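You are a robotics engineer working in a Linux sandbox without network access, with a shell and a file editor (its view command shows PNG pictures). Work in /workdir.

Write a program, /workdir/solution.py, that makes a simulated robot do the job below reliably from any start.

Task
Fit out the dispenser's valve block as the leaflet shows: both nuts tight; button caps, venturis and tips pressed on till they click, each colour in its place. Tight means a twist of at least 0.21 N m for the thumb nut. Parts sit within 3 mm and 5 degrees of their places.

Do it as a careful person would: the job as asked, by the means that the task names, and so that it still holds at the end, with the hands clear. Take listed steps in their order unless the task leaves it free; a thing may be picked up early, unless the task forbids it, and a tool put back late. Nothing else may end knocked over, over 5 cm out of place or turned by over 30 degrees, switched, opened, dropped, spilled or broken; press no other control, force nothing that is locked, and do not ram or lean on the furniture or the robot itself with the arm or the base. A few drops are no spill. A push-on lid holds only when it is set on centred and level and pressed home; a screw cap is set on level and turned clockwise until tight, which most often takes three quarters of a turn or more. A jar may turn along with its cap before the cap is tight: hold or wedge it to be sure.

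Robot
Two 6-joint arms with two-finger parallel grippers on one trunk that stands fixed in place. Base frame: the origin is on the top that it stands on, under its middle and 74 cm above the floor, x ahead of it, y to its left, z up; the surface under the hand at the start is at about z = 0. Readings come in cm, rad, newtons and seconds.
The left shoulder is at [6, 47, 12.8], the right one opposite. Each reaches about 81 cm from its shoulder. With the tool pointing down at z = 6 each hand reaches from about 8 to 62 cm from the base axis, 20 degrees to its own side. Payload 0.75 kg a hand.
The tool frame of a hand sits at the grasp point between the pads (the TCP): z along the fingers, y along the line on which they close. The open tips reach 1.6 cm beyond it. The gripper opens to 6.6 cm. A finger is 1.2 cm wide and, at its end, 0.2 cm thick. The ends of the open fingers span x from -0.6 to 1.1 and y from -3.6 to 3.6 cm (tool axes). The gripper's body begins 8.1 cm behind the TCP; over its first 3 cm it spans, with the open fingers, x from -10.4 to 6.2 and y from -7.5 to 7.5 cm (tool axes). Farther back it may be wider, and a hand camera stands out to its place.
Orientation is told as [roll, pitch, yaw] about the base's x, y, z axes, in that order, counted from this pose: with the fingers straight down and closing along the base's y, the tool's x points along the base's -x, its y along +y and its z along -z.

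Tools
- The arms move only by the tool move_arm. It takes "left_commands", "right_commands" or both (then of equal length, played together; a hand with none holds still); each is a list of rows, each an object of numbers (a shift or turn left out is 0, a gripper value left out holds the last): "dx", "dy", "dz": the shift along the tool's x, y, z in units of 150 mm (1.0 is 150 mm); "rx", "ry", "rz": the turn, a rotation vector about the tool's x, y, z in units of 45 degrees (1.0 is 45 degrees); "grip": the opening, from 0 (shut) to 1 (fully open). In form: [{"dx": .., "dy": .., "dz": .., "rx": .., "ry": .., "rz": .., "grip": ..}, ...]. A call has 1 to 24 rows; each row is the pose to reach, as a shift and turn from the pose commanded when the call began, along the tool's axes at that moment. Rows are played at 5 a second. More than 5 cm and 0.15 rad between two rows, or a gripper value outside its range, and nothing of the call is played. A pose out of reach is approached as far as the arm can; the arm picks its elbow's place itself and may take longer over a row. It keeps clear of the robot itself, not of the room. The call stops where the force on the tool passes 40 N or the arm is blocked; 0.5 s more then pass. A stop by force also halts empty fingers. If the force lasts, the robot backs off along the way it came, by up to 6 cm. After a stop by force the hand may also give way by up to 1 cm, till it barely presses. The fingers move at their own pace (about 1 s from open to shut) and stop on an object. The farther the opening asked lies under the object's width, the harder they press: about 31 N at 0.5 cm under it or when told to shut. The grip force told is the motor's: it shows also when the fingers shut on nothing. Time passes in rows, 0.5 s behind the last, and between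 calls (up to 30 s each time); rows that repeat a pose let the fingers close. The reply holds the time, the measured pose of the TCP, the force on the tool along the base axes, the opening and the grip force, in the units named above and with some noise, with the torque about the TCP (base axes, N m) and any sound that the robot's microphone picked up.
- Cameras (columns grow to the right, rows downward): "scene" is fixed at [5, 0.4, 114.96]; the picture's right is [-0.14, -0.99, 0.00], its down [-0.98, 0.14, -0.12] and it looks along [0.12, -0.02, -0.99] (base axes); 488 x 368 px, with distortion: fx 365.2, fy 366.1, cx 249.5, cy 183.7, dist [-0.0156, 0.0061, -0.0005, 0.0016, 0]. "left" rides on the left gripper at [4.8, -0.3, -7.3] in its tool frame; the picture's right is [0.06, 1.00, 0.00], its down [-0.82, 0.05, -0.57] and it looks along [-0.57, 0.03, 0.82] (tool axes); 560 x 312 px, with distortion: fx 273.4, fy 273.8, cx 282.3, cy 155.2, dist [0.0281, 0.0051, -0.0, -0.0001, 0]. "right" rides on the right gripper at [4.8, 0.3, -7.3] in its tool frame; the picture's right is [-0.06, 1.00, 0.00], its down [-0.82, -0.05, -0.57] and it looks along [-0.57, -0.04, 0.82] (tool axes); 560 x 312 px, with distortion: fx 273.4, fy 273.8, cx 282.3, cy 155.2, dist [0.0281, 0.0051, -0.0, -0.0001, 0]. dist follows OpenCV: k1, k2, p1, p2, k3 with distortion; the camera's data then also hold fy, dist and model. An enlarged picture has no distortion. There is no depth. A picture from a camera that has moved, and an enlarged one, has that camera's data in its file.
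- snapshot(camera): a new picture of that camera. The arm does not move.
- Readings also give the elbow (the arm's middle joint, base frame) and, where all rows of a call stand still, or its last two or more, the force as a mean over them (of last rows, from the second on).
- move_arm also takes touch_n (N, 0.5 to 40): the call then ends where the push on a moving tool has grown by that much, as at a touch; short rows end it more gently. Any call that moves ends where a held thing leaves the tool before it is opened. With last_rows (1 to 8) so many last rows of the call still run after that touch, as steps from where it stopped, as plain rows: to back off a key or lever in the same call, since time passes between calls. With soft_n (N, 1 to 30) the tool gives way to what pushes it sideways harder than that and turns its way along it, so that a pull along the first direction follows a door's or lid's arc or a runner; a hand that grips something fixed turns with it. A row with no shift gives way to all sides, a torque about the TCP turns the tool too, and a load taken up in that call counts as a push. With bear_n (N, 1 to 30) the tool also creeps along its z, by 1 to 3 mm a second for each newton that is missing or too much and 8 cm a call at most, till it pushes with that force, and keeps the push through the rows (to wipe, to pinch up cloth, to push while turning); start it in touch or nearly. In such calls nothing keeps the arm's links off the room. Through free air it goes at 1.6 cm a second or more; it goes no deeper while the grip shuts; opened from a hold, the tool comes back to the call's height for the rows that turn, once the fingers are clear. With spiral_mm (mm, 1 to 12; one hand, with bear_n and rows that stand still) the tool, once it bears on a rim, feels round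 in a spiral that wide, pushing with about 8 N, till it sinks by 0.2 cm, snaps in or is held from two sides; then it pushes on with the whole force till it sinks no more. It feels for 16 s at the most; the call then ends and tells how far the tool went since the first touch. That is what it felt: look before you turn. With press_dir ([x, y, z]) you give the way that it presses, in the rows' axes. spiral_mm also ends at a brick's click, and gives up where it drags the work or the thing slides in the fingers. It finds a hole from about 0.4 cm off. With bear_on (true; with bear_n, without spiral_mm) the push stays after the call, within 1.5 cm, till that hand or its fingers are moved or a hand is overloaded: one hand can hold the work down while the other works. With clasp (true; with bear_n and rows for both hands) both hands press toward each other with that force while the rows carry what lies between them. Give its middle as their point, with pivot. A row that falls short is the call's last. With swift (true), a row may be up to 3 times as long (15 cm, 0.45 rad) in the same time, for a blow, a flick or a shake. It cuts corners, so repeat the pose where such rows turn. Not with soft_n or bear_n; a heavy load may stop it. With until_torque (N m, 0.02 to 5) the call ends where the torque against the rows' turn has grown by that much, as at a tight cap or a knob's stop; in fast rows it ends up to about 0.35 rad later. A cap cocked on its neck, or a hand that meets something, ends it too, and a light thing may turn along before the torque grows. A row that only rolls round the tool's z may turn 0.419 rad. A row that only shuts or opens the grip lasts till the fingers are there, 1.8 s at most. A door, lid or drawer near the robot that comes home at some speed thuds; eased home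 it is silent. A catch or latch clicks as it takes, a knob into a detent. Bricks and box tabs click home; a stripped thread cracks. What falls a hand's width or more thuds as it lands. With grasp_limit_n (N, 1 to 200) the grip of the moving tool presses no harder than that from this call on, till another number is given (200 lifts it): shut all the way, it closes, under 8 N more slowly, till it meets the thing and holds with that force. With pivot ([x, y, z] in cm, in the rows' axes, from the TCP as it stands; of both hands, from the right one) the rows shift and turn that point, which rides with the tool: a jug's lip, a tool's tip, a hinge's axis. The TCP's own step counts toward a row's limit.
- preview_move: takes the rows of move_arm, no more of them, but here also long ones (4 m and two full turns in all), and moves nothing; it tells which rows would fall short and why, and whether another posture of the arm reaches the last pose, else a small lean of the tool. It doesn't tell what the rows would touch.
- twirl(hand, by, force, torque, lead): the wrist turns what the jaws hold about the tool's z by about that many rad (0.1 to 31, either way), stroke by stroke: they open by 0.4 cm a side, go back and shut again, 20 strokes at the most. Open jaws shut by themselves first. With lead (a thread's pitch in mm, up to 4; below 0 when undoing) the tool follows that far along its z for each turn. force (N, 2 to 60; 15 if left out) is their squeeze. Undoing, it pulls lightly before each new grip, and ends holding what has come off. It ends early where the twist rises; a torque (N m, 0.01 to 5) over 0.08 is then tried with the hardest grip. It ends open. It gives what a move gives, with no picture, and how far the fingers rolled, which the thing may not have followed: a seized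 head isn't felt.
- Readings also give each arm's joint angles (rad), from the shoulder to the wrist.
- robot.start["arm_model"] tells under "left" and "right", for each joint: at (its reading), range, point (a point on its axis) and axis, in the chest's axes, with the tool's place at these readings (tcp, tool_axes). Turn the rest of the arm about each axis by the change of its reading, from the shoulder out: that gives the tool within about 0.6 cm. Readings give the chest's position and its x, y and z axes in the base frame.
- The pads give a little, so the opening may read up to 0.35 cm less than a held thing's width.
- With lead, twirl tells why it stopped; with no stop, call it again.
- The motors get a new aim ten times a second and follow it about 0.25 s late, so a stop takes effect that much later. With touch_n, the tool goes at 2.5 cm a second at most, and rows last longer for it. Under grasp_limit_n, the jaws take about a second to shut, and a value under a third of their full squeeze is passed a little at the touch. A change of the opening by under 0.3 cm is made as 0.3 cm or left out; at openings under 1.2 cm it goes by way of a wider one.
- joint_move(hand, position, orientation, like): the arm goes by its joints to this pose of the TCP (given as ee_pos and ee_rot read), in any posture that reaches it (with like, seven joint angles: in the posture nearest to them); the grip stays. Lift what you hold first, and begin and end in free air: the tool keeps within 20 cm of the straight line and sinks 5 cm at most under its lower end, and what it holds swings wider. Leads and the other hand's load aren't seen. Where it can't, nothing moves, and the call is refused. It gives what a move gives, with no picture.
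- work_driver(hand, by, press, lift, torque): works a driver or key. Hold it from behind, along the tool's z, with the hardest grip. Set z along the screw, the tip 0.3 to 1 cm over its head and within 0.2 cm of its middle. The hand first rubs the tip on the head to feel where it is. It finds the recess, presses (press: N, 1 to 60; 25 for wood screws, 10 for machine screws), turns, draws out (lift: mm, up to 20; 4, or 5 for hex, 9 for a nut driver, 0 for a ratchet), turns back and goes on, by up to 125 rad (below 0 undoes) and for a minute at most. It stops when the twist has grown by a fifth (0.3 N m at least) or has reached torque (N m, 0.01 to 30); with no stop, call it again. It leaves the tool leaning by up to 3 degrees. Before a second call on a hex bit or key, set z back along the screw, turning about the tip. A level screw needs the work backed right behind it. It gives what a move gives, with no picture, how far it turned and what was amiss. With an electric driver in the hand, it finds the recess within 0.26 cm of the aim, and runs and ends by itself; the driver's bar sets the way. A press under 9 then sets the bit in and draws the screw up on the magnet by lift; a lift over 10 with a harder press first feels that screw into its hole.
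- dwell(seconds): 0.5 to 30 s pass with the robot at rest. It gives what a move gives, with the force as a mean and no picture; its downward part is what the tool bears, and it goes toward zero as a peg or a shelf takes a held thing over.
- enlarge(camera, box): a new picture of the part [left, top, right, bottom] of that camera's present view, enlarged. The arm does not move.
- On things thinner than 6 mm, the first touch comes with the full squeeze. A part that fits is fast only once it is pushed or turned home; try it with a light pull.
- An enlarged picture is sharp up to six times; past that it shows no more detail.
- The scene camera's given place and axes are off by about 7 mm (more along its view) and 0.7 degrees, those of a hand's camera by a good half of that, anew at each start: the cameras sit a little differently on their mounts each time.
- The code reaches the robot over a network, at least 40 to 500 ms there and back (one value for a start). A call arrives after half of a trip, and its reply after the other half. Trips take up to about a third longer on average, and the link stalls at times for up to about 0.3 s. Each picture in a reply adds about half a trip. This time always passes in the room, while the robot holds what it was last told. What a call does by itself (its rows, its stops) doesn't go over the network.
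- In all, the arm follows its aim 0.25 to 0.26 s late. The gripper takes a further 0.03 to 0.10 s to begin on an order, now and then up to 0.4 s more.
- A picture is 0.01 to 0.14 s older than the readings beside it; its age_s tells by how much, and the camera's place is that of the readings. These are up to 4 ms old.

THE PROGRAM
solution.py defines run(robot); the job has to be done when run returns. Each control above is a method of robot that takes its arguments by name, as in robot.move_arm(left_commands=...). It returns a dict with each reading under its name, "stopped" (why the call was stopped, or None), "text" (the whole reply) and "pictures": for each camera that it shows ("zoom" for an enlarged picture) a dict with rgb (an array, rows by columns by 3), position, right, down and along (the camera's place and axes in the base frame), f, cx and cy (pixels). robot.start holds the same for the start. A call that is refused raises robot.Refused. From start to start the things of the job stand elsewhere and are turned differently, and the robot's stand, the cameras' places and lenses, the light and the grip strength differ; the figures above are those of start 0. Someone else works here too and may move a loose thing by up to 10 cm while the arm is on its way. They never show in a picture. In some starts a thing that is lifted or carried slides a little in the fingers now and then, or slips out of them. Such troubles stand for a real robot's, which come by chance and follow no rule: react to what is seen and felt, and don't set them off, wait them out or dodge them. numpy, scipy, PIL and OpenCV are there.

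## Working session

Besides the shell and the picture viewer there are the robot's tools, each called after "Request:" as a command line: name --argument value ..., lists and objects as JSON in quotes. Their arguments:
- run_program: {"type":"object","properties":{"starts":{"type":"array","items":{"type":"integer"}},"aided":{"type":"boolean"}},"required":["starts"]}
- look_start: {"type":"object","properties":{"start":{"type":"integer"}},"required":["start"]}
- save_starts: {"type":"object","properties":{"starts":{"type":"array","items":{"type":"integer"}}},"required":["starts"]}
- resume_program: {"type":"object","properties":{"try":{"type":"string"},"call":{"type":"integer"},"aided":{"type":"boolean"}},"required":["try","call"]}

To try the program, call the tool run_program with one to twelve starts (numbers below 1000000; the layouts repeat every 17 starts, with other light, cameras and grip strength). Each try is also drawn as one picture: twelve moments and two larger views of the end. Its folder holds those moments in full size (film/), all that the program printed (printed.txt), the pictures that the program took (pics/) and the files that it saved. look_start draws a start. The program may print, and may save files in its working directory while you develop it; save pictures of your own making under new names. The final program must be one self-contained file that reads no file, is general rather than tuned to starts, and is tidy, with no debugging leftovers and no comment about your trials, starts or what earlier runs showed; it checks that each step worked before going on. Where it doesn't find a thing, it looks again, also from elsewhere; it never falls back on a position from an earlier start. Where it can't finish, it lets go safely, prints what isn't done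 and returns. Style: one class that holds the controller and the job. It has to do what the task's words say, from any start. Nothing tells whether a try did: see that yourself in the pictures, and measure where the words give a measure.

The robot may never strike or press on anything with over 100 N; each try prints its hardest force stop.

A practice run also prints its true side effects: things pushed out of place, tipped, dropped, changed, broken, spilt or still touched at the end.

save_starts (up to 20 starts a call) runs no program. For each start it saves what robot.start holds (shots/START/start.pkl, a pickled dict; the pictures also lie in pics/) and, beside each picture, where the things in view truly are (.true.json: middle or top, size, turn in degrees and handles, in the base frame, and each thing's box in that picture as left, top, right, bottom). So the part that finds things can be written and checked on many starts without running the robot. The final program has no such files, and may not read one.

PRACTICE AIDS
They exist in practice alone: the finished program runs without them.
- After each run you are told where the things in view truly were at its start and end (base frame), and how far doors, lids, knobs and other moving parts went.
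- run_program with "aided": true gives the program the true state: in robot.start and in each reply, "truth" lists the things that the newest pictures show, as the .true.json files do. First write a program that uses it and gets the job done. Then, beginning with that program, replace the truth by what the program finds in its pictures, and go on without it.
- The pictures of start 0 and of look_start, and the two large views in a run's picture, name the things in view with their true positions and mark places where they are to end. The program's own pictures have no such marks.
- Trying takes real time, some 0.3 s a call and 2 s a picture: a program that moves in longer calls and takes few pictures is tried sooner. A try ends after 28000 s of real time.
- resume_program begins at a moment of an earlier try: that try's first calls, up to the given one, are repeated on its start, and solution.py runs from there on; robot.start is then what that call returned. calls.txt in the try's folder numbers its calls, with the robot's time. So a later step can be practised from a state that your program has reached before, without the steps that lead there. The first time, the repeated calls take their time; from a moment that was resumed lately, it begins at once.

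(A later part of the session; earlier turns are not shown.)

View /workdir/tmp/a.png

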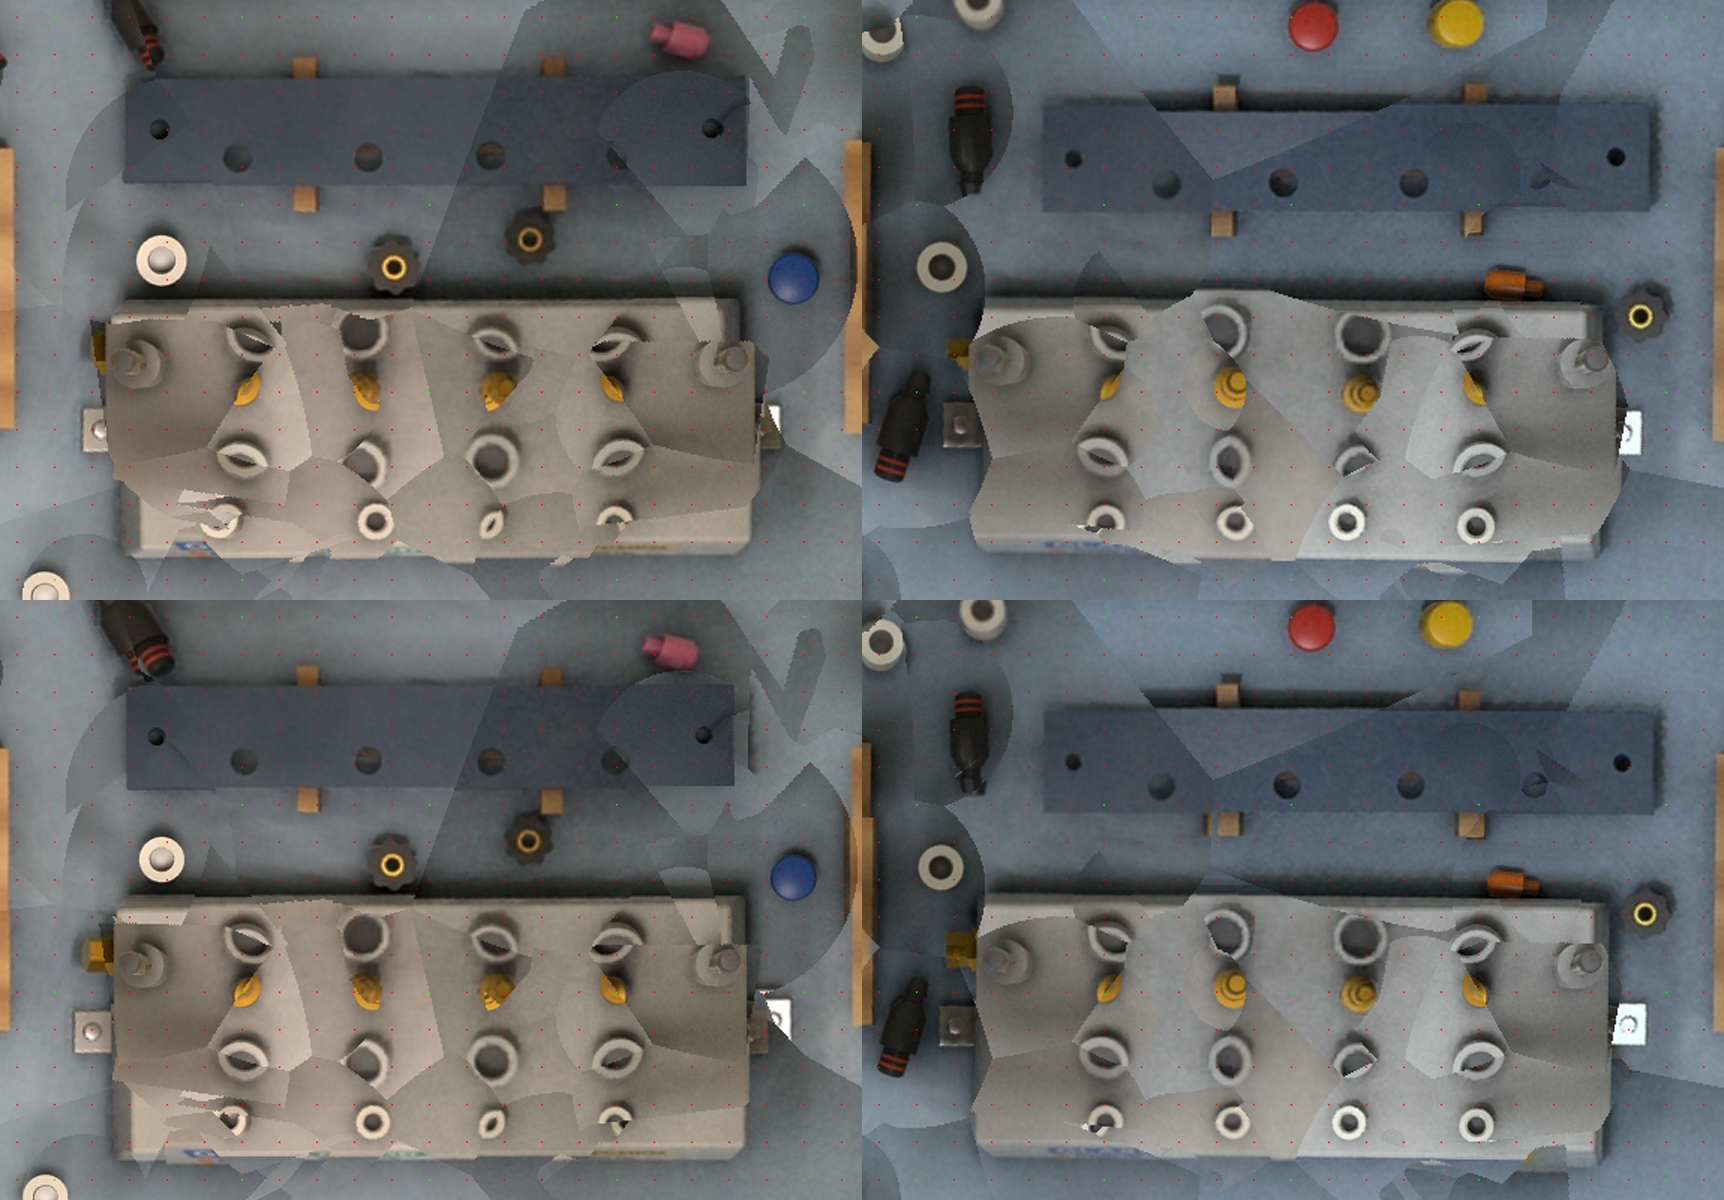

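```bash
cd /workdir && ls dev dev/parts tmp | head -100 && wc -l dev/parts/*.py dev/*.py
```

```text
dev:
__pycache__
base.py
build.py
dbg.py
parts
sol.py
tools.py
vis0.py

dev/parts:
00_head.py
10_geom.py
20_motion.py
30_see.py
40_find.py
90_tail.py

tmp:
G.pkl
a.png
f1.py
fit4.pkl
fit5.pkl
fitb4.pkl
fitb5.pkl
fix11.pkl
fix15.pkl
fix2.pkl
fix7.pkl
fix8.pkl
g0.py
g1.py
g2.py
g3.py
g4.py
id.py
k1.py
k2.py
l.pkl
m0.png
m1.png
m2.png
m3.png
m4.png
mont.py
p1.py
p2.py
p3.py
q.py
sc.pkl
sc.py
tab.py
    56 dev/parts/00_head.py
   258 dev/parts/10_geom.py
   197 dev/parts/20_motion.py
   260 dev/parts/30_see.py
   105 dev/parts/40_find.py
     3 dev/parts/90_tail.py
    51 dev/base.py
     2 dev/build.py
    28 dev/dbg.py
   879 dev/sol.py
    72 dev/tools.py
   129 dev/vis0.py
  2040 total
```

```bash
cd /workdir && cat dev/parts/00_head.py dev/parts/10_geom.py
```

```text
"""Fits out the dispenser's valve block: strainers, plate, nuts, caps, venturis, tips.

Lengths are in cm, angles in rad, poses are 4 x 4 matrices in the base frame.  A round
part's frame has its origin in the middle of the end that goes down and z along its axis.
"""
import itertools
from types import SimpleNamespace

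import cv2
import numpy as np
from scipy.optimize import least_squares
from scipy.spatial.transform import Rotation

# The arms.
SIDE = {'left': 1.0, 'right': -1.0}
OTHER = {'left': 'right', 'right': 'left'}
SHOULDER = {hand: np.array([6.0, 47.0 * side, 12.8]) for hand, side in SIDE.items()}
UPPER_ARM, ELBOW_SET, FOREARM, HAND = np.hypot(6, 30), np.arctan2(6, 30), 30.0, 19.97
JOINT_LOW = np.array([-1.29, -1.0, 0.42, -2.9, 0.3, -2.95])
JOINT_HIGH = np.array([1.29, 1.17, 2.75, 2.9, 2.12, 2.95])
FINGERS_DOWN = np.diag([-1.0, 1.0, -1.0])
OPEN = 6.6
SAG = np.array([0, 2.6, 2.06, 12, 7.5, 0]) * 1e-3
FRICTION = np.array([2.5, 0, 5, 2, 2.5, 3.5]) * 1e-3
LOAD_FRICTION = np.array([0, 1.9, 0, 0, 0, 0]) * 1e-3
PICTURE = (560, 312)

# The valve block: origin on its top under the middle of the stems, x to the rear.
COLUMNS = (9.9, 3.3, -3.3, -9.9)
BLOCK_HEIGHT = 4.0
BLOCK_BODY = ((-8.57, -16.42, -BLOCK_HEIGHT), (4.89, 16.42, 0.0))
SOCKETS = {'tip': (-6.93, 0.78, 0.42, 1.11), 'venturi': (-3.63, 1.225, 0.83, 1.6),
           'strainer': (2.685, 1.28, 0.93, 1.58)}
STEM = [(0.835, 0), (0.835, 1.63), (0.56, 1.63), (0.56, 3.92), (0.4, 3.92), (0.4, 4.55), (0.28, 4.75)]
STUDS = ((1.3, 14.62), (1.3, -14.62))
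STUD = [(0.9, 0), (0.9, 2.88), (0.32, 2.88), (0.32, 5.08)]

# The round parts: outline (radius, z), further circles (radius, z), and the colours they show.
PROFILES = {
    'strainer': [(0.85, 0), (0.85, 1.3), (1.13, 1.3), (1.13, 2.7)],
    'nut': [(1.3, 0), (1.3, 1.5)],
    'cap': [(1.3, 0), (1.3, 1.62), (1.15, 1.8)],
    'venturi': [(0.62, 0), (0.78, 0.2), (0.78, 1.5), (1.15, 1.5), (1.15, 3.3), (0.5, 4.2), (0.5, 4.7),
                (0.66, 4.7), (0.48, 5.6)],
    'tip': [(0.28, 0), (0.38, 0.12), (0.38, 1.0), (0.75, 1.0), (0.75, 2.6), (0.45, 3.0)]}
CIRCLES = {'strainer': [(0.6, 2.7)], 'nut': [(0.6, 1.5), (0.33, 1.5)], 'cap': [(0.45, 0)],
           'venturi': [(0.8, z) for z in (0.45, 0.65, 0.85, 1.05)], 'tip': []}
# What goes where, from left to right.
COLOURS = {'strainer': ['pale'] * 4, 'nut': ['black'] * 2, 'cap': ['blue', 'green', 'red', 'yellow'],
           'venturi': ['black'] * 4, 'tip': ['orange', 'purple', 'teal', 'pink']}
# Hue (degrees), its spread, and the range of saturation, once the block looks grey.
HUES = {'blue': (221, 16, 0.48, 1), 'green': (135, 24, 0.33, 1), 'red': (5, 11, 0.55, 1),
        'yellow': (46, 11, 0.68, 1), 'orange': (25, 9, 0.7, 1), 'purple': (276, 28, 0.33, 1),
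        'teal': (178, 15, 0.42, 1), 'pink': (336, 20, 0.2, 0.65)}


def pose(place=(0, 0, 0), turn=(0, 0, 0)):
    """Poses from places and rotation vectors (either may be a stack)."""
    place, turn = np.broadcast_arrays(np.asarray(place, float), np.asarray(turn, float))
    out = np.zeros(place.shape[:-1] + (4, 4))
    turns = Rotation.from_rotvec(np.array(turn).reshape(-1, 3)).as_matrix()
    out[..., :3, :3] = turns.reshape(place.shape + (3,))
    out[..., :3, 3] = place
    out[..., 3, 3] = 1
    return out


def spin(axis, angle):
    """Poses that turn about the x (0), y (1) or z (2) axis."""
    angle = np.asarray(angle, float)
    out = np.zeros(angle.shape + (4, 4)) + np.eye(4)
    i, j = (axis + 1) % 3, (axis + 2) % 3
    out[..., i, i] = out[..., j, j] = np.cos(angle)
    out[..., j, i] = np.sin(angle)
    out[..., i, j] = -np.sin(angle)
    return out


def inverse(frame):
    return np.linalg.inv(frame)


def twist(frame):
    """A pose as six numbers: its place and its rotation vector."""
    turn = Rotation.from_matrix(frame[..., :3, :3]).as_rotvec()
    return np.concatenate([frame[..., :3, 3], turn], -1)


def apply(frame, points):
    return np.asarray(points) @ np.swapaxes(frame[..., :3, :3], -1, -2) + frame[..., None, :3, 3]


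def lifted(frame, height):
    return pose((0, 0, height)) @ frame


def norm(vectors):
    return np.linalg.norm(vectors, axis=-1)


def links(hand, joints):
    """The frames of the six joints and of the tool."""
    q, mirror = np.moveaxis(np.asarray(joints), -1, 0), -SIDE[hand]
    steps = (pose(SHOULDER[hand]) @ spin(2, mirror * q[0]), spin(1, q[1] + ELBOW_SET),
             pose((0, 0, UPPER_ARM)) @ spin(1, q[2] - ELBOW_SET),
             pose((0, 0, FOREARM)) @ spin(2, mirror * q[3]), spin(1, q[4]),
             spin(2, mirror * q[5]), pose((0, 0, HAND)))
    return list(itertools.accumulate(steps, np.matmul))


def forward(hand, joints):
    return links(hand, joints)[-1]


def backward(hand, tool):
    """Joint angles for tool poses, elbow up and wrist bent down; a far pose stretches the arm."""
    mirror = -SIDE[hand]
    wrist = tool[..., :3, 3] - HAND * tool[..., :3, 2] - SHOULDER[hand]
    waist = np.arctan2(wrist[..., 1], wrist[..., 0])
    cosine = (norm(wrist) ** 2 - UPPER_ARM ** 2 - FOREARM ** 2) / (2 * UPPER_ARM * FOREARM)
    bend = np.arccos(np.clip(cosine, -1, 1))
    lean = (np.arctan2(norm(wrist[..., :2]), wrist[..., 2])
            - np.arctan2(FOREARM * np.sin(bend), UPPER_ARM + FOREARM * np.cos(bend)))
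    rest = spin(1, -lean - bend) @ spin(2, -waist) @ tool
    return np.stack([mirror * waist, lean - ELBOW_SET, bend + ELBOW_SET,
                     mirror * np.arctan2(rest[..., 1, 2], rest[..., 0, 2]),
                     np.arccos(np.clip(rest[..., 2, 2], -1, 1)),
                     mirror * np.arctan2(rest[..., 2, 1], -rest[..., 2, 0])], -1)


def torques(hand, joints, point, force, reach=6):
    """Joint torques (N m) of a force (N) at a point that the first `reach` joints carry."""
    frames, out = links(hand, joints), np.zeros(np.shape(joints))
    for k in range(reach):
        axis = frames[k][..., :3, 1] if k in (1, 2, 4) else -SIDE[hand] * frames[k][..., :3, 2]
        out[..., k] = (axis * np.cross(point - frames[k][..., :3, 3], force)).sum(-1) / 100
    return out


def weight(hand, joints):
    """Joint torques of the arm's own weight."""
    frames = links(hand, joints)
    masses = ((1, (0, 0, 15), 7.8), (2, (0, 0, 15), 6.9), (5, (-1, 0, 9), 8.8))
    return sum(torques(hand, joints, (frames[k] @ pose(at))[..., :3, 3], (0, 0, -load), k + 1)
               for k, at, load in masses)


def solid(frame, half, rounding=0.0):
    """An obstacle: a box about a frame, its upright edges rounded (fully: a cylinder)."""
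    return SimpleNamespace(frame=frame, half=np.array(half, float), rounding=rounding)


def gaps(points, solids):
    """The distance from each point to the nearest of the solids."""
    out = np.full(points.shape[:-1], np.inf)
    for body in solids:
        over = np.abs((points - body.frame[:3, 3]) @ body.frame[:3, :3]) - body.half
        side = over[..., :2] + body.rounding
        side = norm(np.maximum(side, 0)) + np.minimum(side.max(-1), 0) - body.rounding
        top = over[..., 2]
        gap = np.hypot(np.maximum(side, 0), np.maximum(top, 0))
        out = np.minimum(out, gap + np.minimum(np.maximum(side, top), 0))
    return out


def finger(width, side, depths):
    """Corners of a finger's cross sections at these tool z."""
    stations = (-4.8, -4.0, 1.63)
    back = np.interp(depths, stations, (-2.6, -1.7, -0.14))
    front = np.interp(depths, stations, (2.6, 2.0, 0.83))
    inner = side * (width / 2 + np.interp(depths, stations, (0.4, 0.38, 0.0)))
    outer = side * (width / 2 + np.interp(depths, stations, (2.6, 2.35, 0.15)))
    corners = ((back, inner), (front, inner), (back, outer), (front, outer),
               ((back + front) / 2, outer))
    return np.vstack([np.c_[x, y, depths] for x, y in corners])


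def hand_points(width):
    """Points on the hand in the tool frame, and the extra room that each of them needs."""
    depths = np.array([1.63, 0.8, 0.0, -0.9, -1.9, -2.9, -3.9, -4.8])
    body = [(x, y, -6.2) for x in (-2.2, 2.2) for y in np.linspace(-7.5, 7.5, 9)]
    rim = ((3.8, -6.4), (5.3, -6.7), (6.2, -7.7), (6.2, -10), (-4, -8.1), (-6, -8.1), (-7.7, -8.3),
           (-9, -9.6), (-10.4, -11), (-9, -14), (4, -14), (-4, -19), (4, -19))
    body += [(x, y, z) for x, z in rim for y in (-2.3, 0, 2.3)]
    points = np.vstack([finger(width, 1, depths), finger(width, -1, depths), body])
    return points, np.interp(points[:, 2], (-7, 1.63), (0.5, 0))


def shape(lathes=(), boxes=(), rings=()):
    """Something to be seen: turned profiles (x, y, [(radius, z), ...]), boxes (low, high) and
    further circles (x, y, radius, z)."""
    rings, walls, lines = list(rings), [], []
    for x, y, profile in lathes:
        rings += [(x, y, *step) for step in profile]
        walls += [(x, y, *a, *b) for a, b in zip(profile, profile[1:]) if b[1] > a[1]]
    for low, high in boxes:
        corners = list(itertools.product(*zip(low, high)))
        lines += [(a, b) for a, b in itertools.combinations(corners, 2)
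                  if np.count_nonzero(np.subtract(a, b)) == 1]
    return SimpleNamespace(rings=np.reshape(rings, (-1, 4)), walls=np.reshape(walls, (-1, 6)),
                           lines=np.array(lines, float), boxes=np.array(boxes, float))


def outline(form, eye, step):
    """Points and directions of the edges and outlines of a shape, as seen from the eye."""
    lines = list(form.lines)
    for x, y, r0, z0, r1, z1 in form.walls:
        view = eye - (x, y, z0)
        cosine = (r0 + (r1 - r0) / (z1 - z0) * view[2]) / max(norm(view[:2]), 1e-6)
        for sign in (1, -1) if abs(cosine) < 0.97 else ():
            angle = np.arctan2(view[1], view[0]) + sign * np.arccos(cosine)
            lines.append(np.array([(x + r * np.cos(angle), y + r * np.sin(angle), z)
                                   for r, z in ((r0, z0), (r1, z1))]))
    points, ways = [], []
    for a, b in lines:
        count = int(np.clip(norm(b - a) / step, 1, 50))
        points.append(a + (np.arange(count)[:, None] + 0.5) / count * (b - a))
        ways.append(np.tile((b - a) / norm(b - a), (count, 1)))
    for x, y, r, z in form.rings:
        angle = np.linspace(0, 2 * np.pi, max(int(2 * np.pi * r / step), 8), endpoint=False)
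        points.append(np.stack([x + r * np.cos(angle), y + r * np.sin(angle), z + 0 * angle], 1))
        ways.append(np.stack([-np.sin(angle), np.cos(angle), 0 * angle], 1))
    return np.vstack(points), np.vstack(ways)


def hidden(form, points, eye, skin=0.03):
    """Which points the shape hides from the eye (all in the shape's frame)."""
    ray = eye - points
    ray[np.abs(ray) < 1e-9] = 1e-9
    x, y, r0, z0, r1, z1 = form.walls.T[:, :, None]
    ends = (z0 + skin / 3 - points[:, 2]) / ray[:, 2], (z1 - skin / 3 - points[:, 2]) / ray[:, 2]
    near, far = np.maximum(np.minimum(*ends), 0), np.minimum(np.maximum(*ends), 1)
    slope = (r1 - r0) / (z1 - z0)
    radius, growth = r0 - skin + slope * (points[:, 2] - z0), slope * ray[:, 2]
    dx, dy = points[:, 0] - x, points[:, 1] - y
    a = ray[:, 0] ** 2 + ray[:, 1] ** 2 - growth ** 2
    b = dx * ray[:, 0] + dy * ray[:, 1] - radius * growth
    c = dx ** 2 + dy ** 2 - radius ** 2
    nearest = np.clip(-b / np.where(np.abs(a) < 1e-9, 1e-9, a), near, far)
    depth = np.minimum.reduce([(a * t + 2 * b) * t + c for t in (near, far, nearest)])
    out = ((near < far) & (depth < 0)).any(0)
    for low, high in form.boxes:
        ends = (low + skin - points) / ray, (high - skin - points) / ray
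        out |= np.maximum(np.minimum(*ends).max(1), 0) < np.minimum(np.maximum(*ends).min(1), 1)
    return out


def project(shot, points):
    """Pixels of points of the base frame."""
    local = apply(inverse(shot.camera), points)
    return local[:, :2] / np.maximum(local[:, 2:], 0.5) * shot.f + shot.centre


def on_level(shot, pixels, height):
    """Where the rays through these pixels meet a level plane."""
    flat = (np.asarray(pixels, float) - shot.centre) / shot.f
    rays = np.concatenate([flat, np.ones_like(flat[..., :1])], -1) @ shot.camera[:3, :3].T
    eye = shot.camera[:3, 3]
    return eye + rays * (height - eye[2]) / np.minimum(rays[..., 2:], -0.05)


def hulls(shot, form, frame):
    """The outlines in the picture of each wall of a turned shape."""
    angle = np.linspace(0, 2 * np.pi, 20, endpoint=False)
    x, y, r0, z0, r1, z1 = form.walls.T[:, :, None]
    rims = np.concatenate([np.stack([x + r * np.cos(angle), y + r * np.sin(angle), z + 0 * angle], -1)
                           for r, z in ((r0, z0), (r1, z1))], 1)
    return project(shot, apply(frame, rims.reshape(-1, 3))).reshape(len(rims), -1, 2)


def fill(mask, groups, value=1):
    """Paint the convex hull of each group of pixels."""
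    for pixels in groups:
        if len(pixels) > 2:
            corners = cv2.convexHull(np.clip(pixels * 16, -1e6, 1e6).round().astype(np.int32))
            cv2.fillConvexPoly(mask, corners, value, shift=4)
    return mask


def disc(radius):
    return cv2.getStructuringElement(cv2.MORPH_ELLIPSE, (2 * max(int(radius), 1) + 1,) * 2)


def middle(kind, frame):
    return frame[..., :3, 3] + frame[..., :3, 2] * LENGTH[kind] / 2


def resting(kind, place, tilt, heading=0.0):
    """A part that stands (tilt 0), lies (a right angle) or stands on its head at a place on a surface."""
    height = RADIUS[kind] if abs(np.cos(tilt)) < 0.5 else LENGTH[kind] / 2
    return lifted(pose(place), height) @ spin(2, heading) @ spin(1, tilt) @ pose((0, 0, -LENGTH[kind] / 2))


def surface(body):
    """Points all over an obstacle."""
    angle = np.arange(12) * np.pi / 6 + np.pi / 12
    way = np.c_[np.cos(angle), np.sin(angle)]
    rim = np.sign(way) * (body.half[:2] - body.rounding) + way * body.rounding
    rim = np.linspace(rim, np.roll(rim, 1, 0), 12).reshape(-1, 2)
    return apply(body.frame, np.vstack([np.c_[rim, np.full(len(rim), z)]
                                        for z in np.linspace(-1, 1, 9) * body.half[2]]))


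PARK = {hand: pose((27, 46 * side, 22), (0, np.pi, 0)) for hand, side in SIDE.items()}
BLOCK = shape(
    [(x, y, [(r, 0), (r, top)]) for x, r, _, top in SOCKETS.values() for y in COLUMNS]
    + [(0, y, STEM) for y in COLUMNS] + [(x, y, STUD) for x, y in STUDS], [BLOCK_BODY],
    [(x, y, bore, top) for x, _, bore, top in SOCKETS.values() for y in COLUMNS])
FORMS = {kind: shape([(0, 0, profile)], rings=[(0, 0, *ring) for ring in CIRCLES[kind]])
         for kind, profile in PROFILES.items()}
RADIUS = {kind: max(r for r, _ in profile) for kind, profile in PROFILES.items()}
LENGTH = {kind: profile[-1][1] for kind, profile in PROFILES.items()}
```

```bash
cd /workdir && cat dev/parts/20_motion.py
```

```text
class Fitter:
    """The controller and the job."""

    def __init__(self, robot):
        self.robot = robot
        self.reply = robot.start
        self.offset = {hand: np.zeros(6) for hand in SIDE}
        self.given = {hand: self.given_mount(hand) for hand in SIDE}
        self.mount = dict(self.given)
        self.aim = {hand: None for hand in SIDE}
        self.bias = {hand: np.zeros(6) for hand in SIDE}
        self.opening = {hand: OPEN for hand in SIDE}
        self.held = {hand: None for hand in SIDE}
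        self.block = None
        self.sightings = []
        self.greys = {hand: [] for hand in SIDE}
        self.fixtures = [solid(pose(), (6, 6, 120), 6)]
        self.parts = []

    # ---------------------------------------------------------------- readings

    def call(self, name, **arguments):
        self.reply = {**self.reply, **getattr(self.robot, name)(**arguments)}
        return self.reply

    def read_pose(self, hand):
        frame = pose(self.reply[hand + '_ee_pos'])
        turn = Rotation.from_euler('xyz', self.reply[hand + '_ee_rot'])
        frame[:3, :3] = turn.as_matrix() @ FINGERS_DOWN
        return frame

    def given_mount(self, hand):
        picture = self.reply['pictures'][hand]
        axes = np.transpose([picture[axis] for axis in ('right', 'down', 'along')])
        camera = pose(picture['position'], Rotation.from_matrix(axes).as_rotvec())
        return inverse(self.read_pose(hand)) @ camera

    def joints(self, hand):
        """The true joint angles."""
        return backward(hand, self.read_pose(hand)) + self.offset[hand]

    def tool(self, hand):
        """The true pose of the tool."""
        return forward(hand, self.joints(hand))

    def width(self, hand):
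        return self.reply[hand + '_width']

    # ---------------------------------------------------------------- room to move

    def obstacles(self, without=None):
        return self.fixtures + self.block_solids()

    def block_solids(self):
        if self.block is None:
            return []
        low, high = np.array(BLOCK_BODY)
        out = [solid(self.block @ pose((low + high) / 2), (high - low) / 2)]
        posts = [(x, y, r, top) for x, r, _, top in SOCKETS.values() for y in COLUMNS]
        posts += [(0, y, *step) for step in STEM[1::2] + STEM[-1:] for y in COLUMNS]
        posts += [(x, y, *step) for step in STUD[1::2] for x, y in STUDS]
        return out + [solid(self.block @ pose((x, y, top / 2)), (r, r, top / 2), r) for x, y, r, top in posts]

    def room(self, tools, width, solids, load=None):
        """For each tool pose, the least gap between the hand with its load and anything else."""
        points, extra = hand_points(width)
        if load is not None:
            points, extra = np.vstack([points, load]), np.r_[extra, np.zeros(len(load))]
        points = apply(tools, points)
        low, high = points.reshape(-1, 3).min(0), points.reshape(-1, 3).max(0)
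        near = [body for body in solids
                if norm(np.clip(body.frame[:3, 3], low, high) - body.frame[:3, 3])
                < norm(body.half) + 4]
        return (np.minimum(gaps(points, near), points[..., 2]) - extra).min(-1)

    def strain(self, hand, tools):
        """How awkward each tool pose is for the arm: infinite where it can't be taken."""
        joints = backward(hand, tools)
        spare = np.minimum(joints - JOINT_LOW, JOINT_HIGH - joints)
        cost = 4 * (np.maximum(0.25 - spare, 0) ** 2).sum(-1)
        near = np.minimum.reduce([norm((tools @ pose(at))[..., :2, 3] - SHOULDER[hand][:2])
                                  for at in ((0, 0, 0), (-9, 0, -11), (5, 0, -8), (0, 0, -20))])
        return np.where((spare.min(-1) > 0) & (near > 15), cost, np.inf)

    # ---------------------------------------------------------------- moving

    def anchor(self, hand):
        """Command the arm to where it is, so that its commanded pose is known."""
        joints = self.joints(hand) - self.offset[hand]
        joints = joints - SAG * weight(hand, joints)
        aim = forward(hand, joints)
        turn = Rotation.from_matrix(aim[:3, :3] @ FINGERS_DOWN).as_euler('xyz')
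        self.call('joint_move', hand=hand, position=aim[:3, 3].tolist(), orientation=turn.tolist(),
                  like=np.insert(joints, 2, 0).tolist())
        self.aim[hand] = aim

    def play(self, hand, commands):
        """Send joint commands as rows; False if the arm was stopped."""
        aims = forward(hand, commands)
        for first in range(0, len(aims), 20):
            batch = aims[first:first + 20]
            steps = twist(inverse(self.aim[hand]) @ batch) / ([15] * 3 + [np.pi / 4] * 3)
            rows = [dict(zip(('dx', 'dy', 'dz', 'rx', 'ry', 'rz'), step)) for step in steps.tolist()]
            self.call('move_arm', **{hand + '_commands': rows})
            self.aim[hand] = batch[-1]
            if self.reply['stopped']:
                return False
        return True

    def follow(self, hand, path, exact=True):
        """Run through true joint angles, one set a row, leading the joints by their sag and
        friction; at the end the lead for the friction is taken back, so that they don't creep."""
        path = np.array(path)
        load = weight(hand, path)
        rest = path - self.offset[hand] - SAG * load + self.bias[hand]
        way = np.diff(path, axis=0, prepend=[self.joints(hand)])
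        for k in range(1, len(way)):
            way[k] = np.where(np.abs(way[k]) < 5e-4, way[k] + way[k - 1], way[k])
        lead = rest + np.clip(way / 1e-3, -1, 1) * (FRICTION + LOAD_FRICTION * np.abs(load))
        return self.play(hand, np.vstack([lead] + [lead[-1]] * 2 * exact + [rest[-1]]))

    def timed(self, hand, corners, pace=1.0):
        """Rows along straight lines between joint angles, easing in and out."""
        fine = np.vstack([np.linspace(a, b, 25)[:-1] for a, b in zip(corners, corners[1:])]
                         + [corners[-1]])
        tools = forward(hand, fine)
        steps = twist(inverse(tools[:-1]) @ tools[1:])
        need = np.maximum(norm(steps[:, :3]) / 3.4, norm(steps[:, 3:]) / 0.115) / pace
        done = np.r_[0, np.cumsum(need + 1e-9)]
        count = int(np.ceil(done[-1] + 1))
        speed = np.minimum(np.minimum(np.arange(count), np.arange(count)[::-1]) + 0.5, 1)
        marks = np.cumsum(speed) / speed.sum() * done[-1]
        return np.stack([np.interp(marks, done, column) for column in fine.T], 1)

    def raised(self, hand, joints, height):
        """The same tool pose, lifted till its lowest point is that high, as far as the arm can."""
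        tool = forward(hand, joints)
        lowest = apply(tool, self.carried(hand, hand_points(OPEN)[0]))[:, 2].min()
        tool = lifted(tool, max(height - lowest, 0))
        for _ in range(30):
            out = backward(hand, tool)
            if out[2] > min(joints[2], 0.6) - 1e-6:
                break
            inward = (SHOULDER[hand] - tool[:3, 3] + HAND * tool[:3, 2]) * (1, 1, 0)
            tool = pose(0.3 * inward / norm(inward)) @ tool
        return np.clip(out, np.minimum(JOINT_LOW, joints), np.maximum(JOINT_HIGH, joints))

    def carried(self, hand, points=np.zeros((0, 3))):
        return points

    def route(self, hand, goal):
        """The lowest of a few ways up, across and down that keeps clear of everything."""
        start, solids, best = self.joints(hand), self.obstacles(), (-np.inf, None)
        load = self.carried(hand)
        for height in (0, 5, 8, 11, 13, 16, 20, 25):
            corners = [start, self.raised(hand, start, height), self.raised(hand, goal, height), goal]
            room = [self.room(forward(hand, np.linspace(a, b, count)), self.opening[hand], solids, load)
                    for a, b, count in zip(corners, corners[1:], (6, 50, 6))]
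            close = norm(corners[1] - corners[2]) < 0.15
            wanted = min(room[0][0], room[2][-1], 2.0) - 0.1 if close else 2.0
            spare = min(room[1].min() - wanted, room[0].min() - min(room[0][0], 2.0) + 0.3,
                        room[2].min() - min(room[2][-1], 2.0) + 0.3)
            if spare > best[0]:
                best = spare, corners
            if spare >= 0:
                break
        return best[1]

    def travel(self, hand, tool, exact=False):
        """Go to a tool pose through free air."""
        if self.aim[hand] is None:
            self.anchor(hand)
        return self.follow(hand, self.timed(hand, self.route(hand, backward(hand, tool))), exact)

    def vantage(self, hand, point, distance, slant=0.0, bearing=None, lengthwise=None):
        """A tool pose from which the camera sees the point between the fingertips, looking down
        at about that slant; if asked, along a bearing, or with a direction upright in the picture."""
        lean, heading, roll = (grid.ravel() for grid in np.meshgrid(
            np.radians(np.arange(0, 51, 10)), np.radians(np.arange(0, 360, 30)),
            np.radians(np.arange(0, 360, 15))))
        tools = spin(2, heading) @ spin(1, np.pi + lean) @ spin(2, roll)
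        rays = (tools @ self.mount[hand])[:, :3, :3] @ (0, -0.1, 0.995)
        tools[:, :3, 3] = point - distance * rays - (tools @ self.mount[hand])[:, :3, 3]
        cost = (self.strain(hand, tools) + 6 * (np.arccos(-rays[:, 2].clip(-1, 1)) - slant) ** 2
                + 0.1 * norm(backward(hand, tools) - self.joints(hand)))
        if bearing is not None:
            cost += 3 * norm(rays[:, :2] - np.sin(slant) * np.array([np.cos(bearing), np.sin(bearing)]))
        if lengthwise is not None:
            cost += 8 * (tools[:, :3, 1] @ lengthwise) ** 2
        order = np.argsort(cost)[:np.isfinite(cost).sum()]
        for first in range(0, len(order), 100):
            batch = tools[order[first:first + 100]]
            clear = self.room(batch, self.opening[hand], self.obstacles(), self.carried(hand)) > 2.2
            if clear.any():
                return batch[clear][0]
        return None
```

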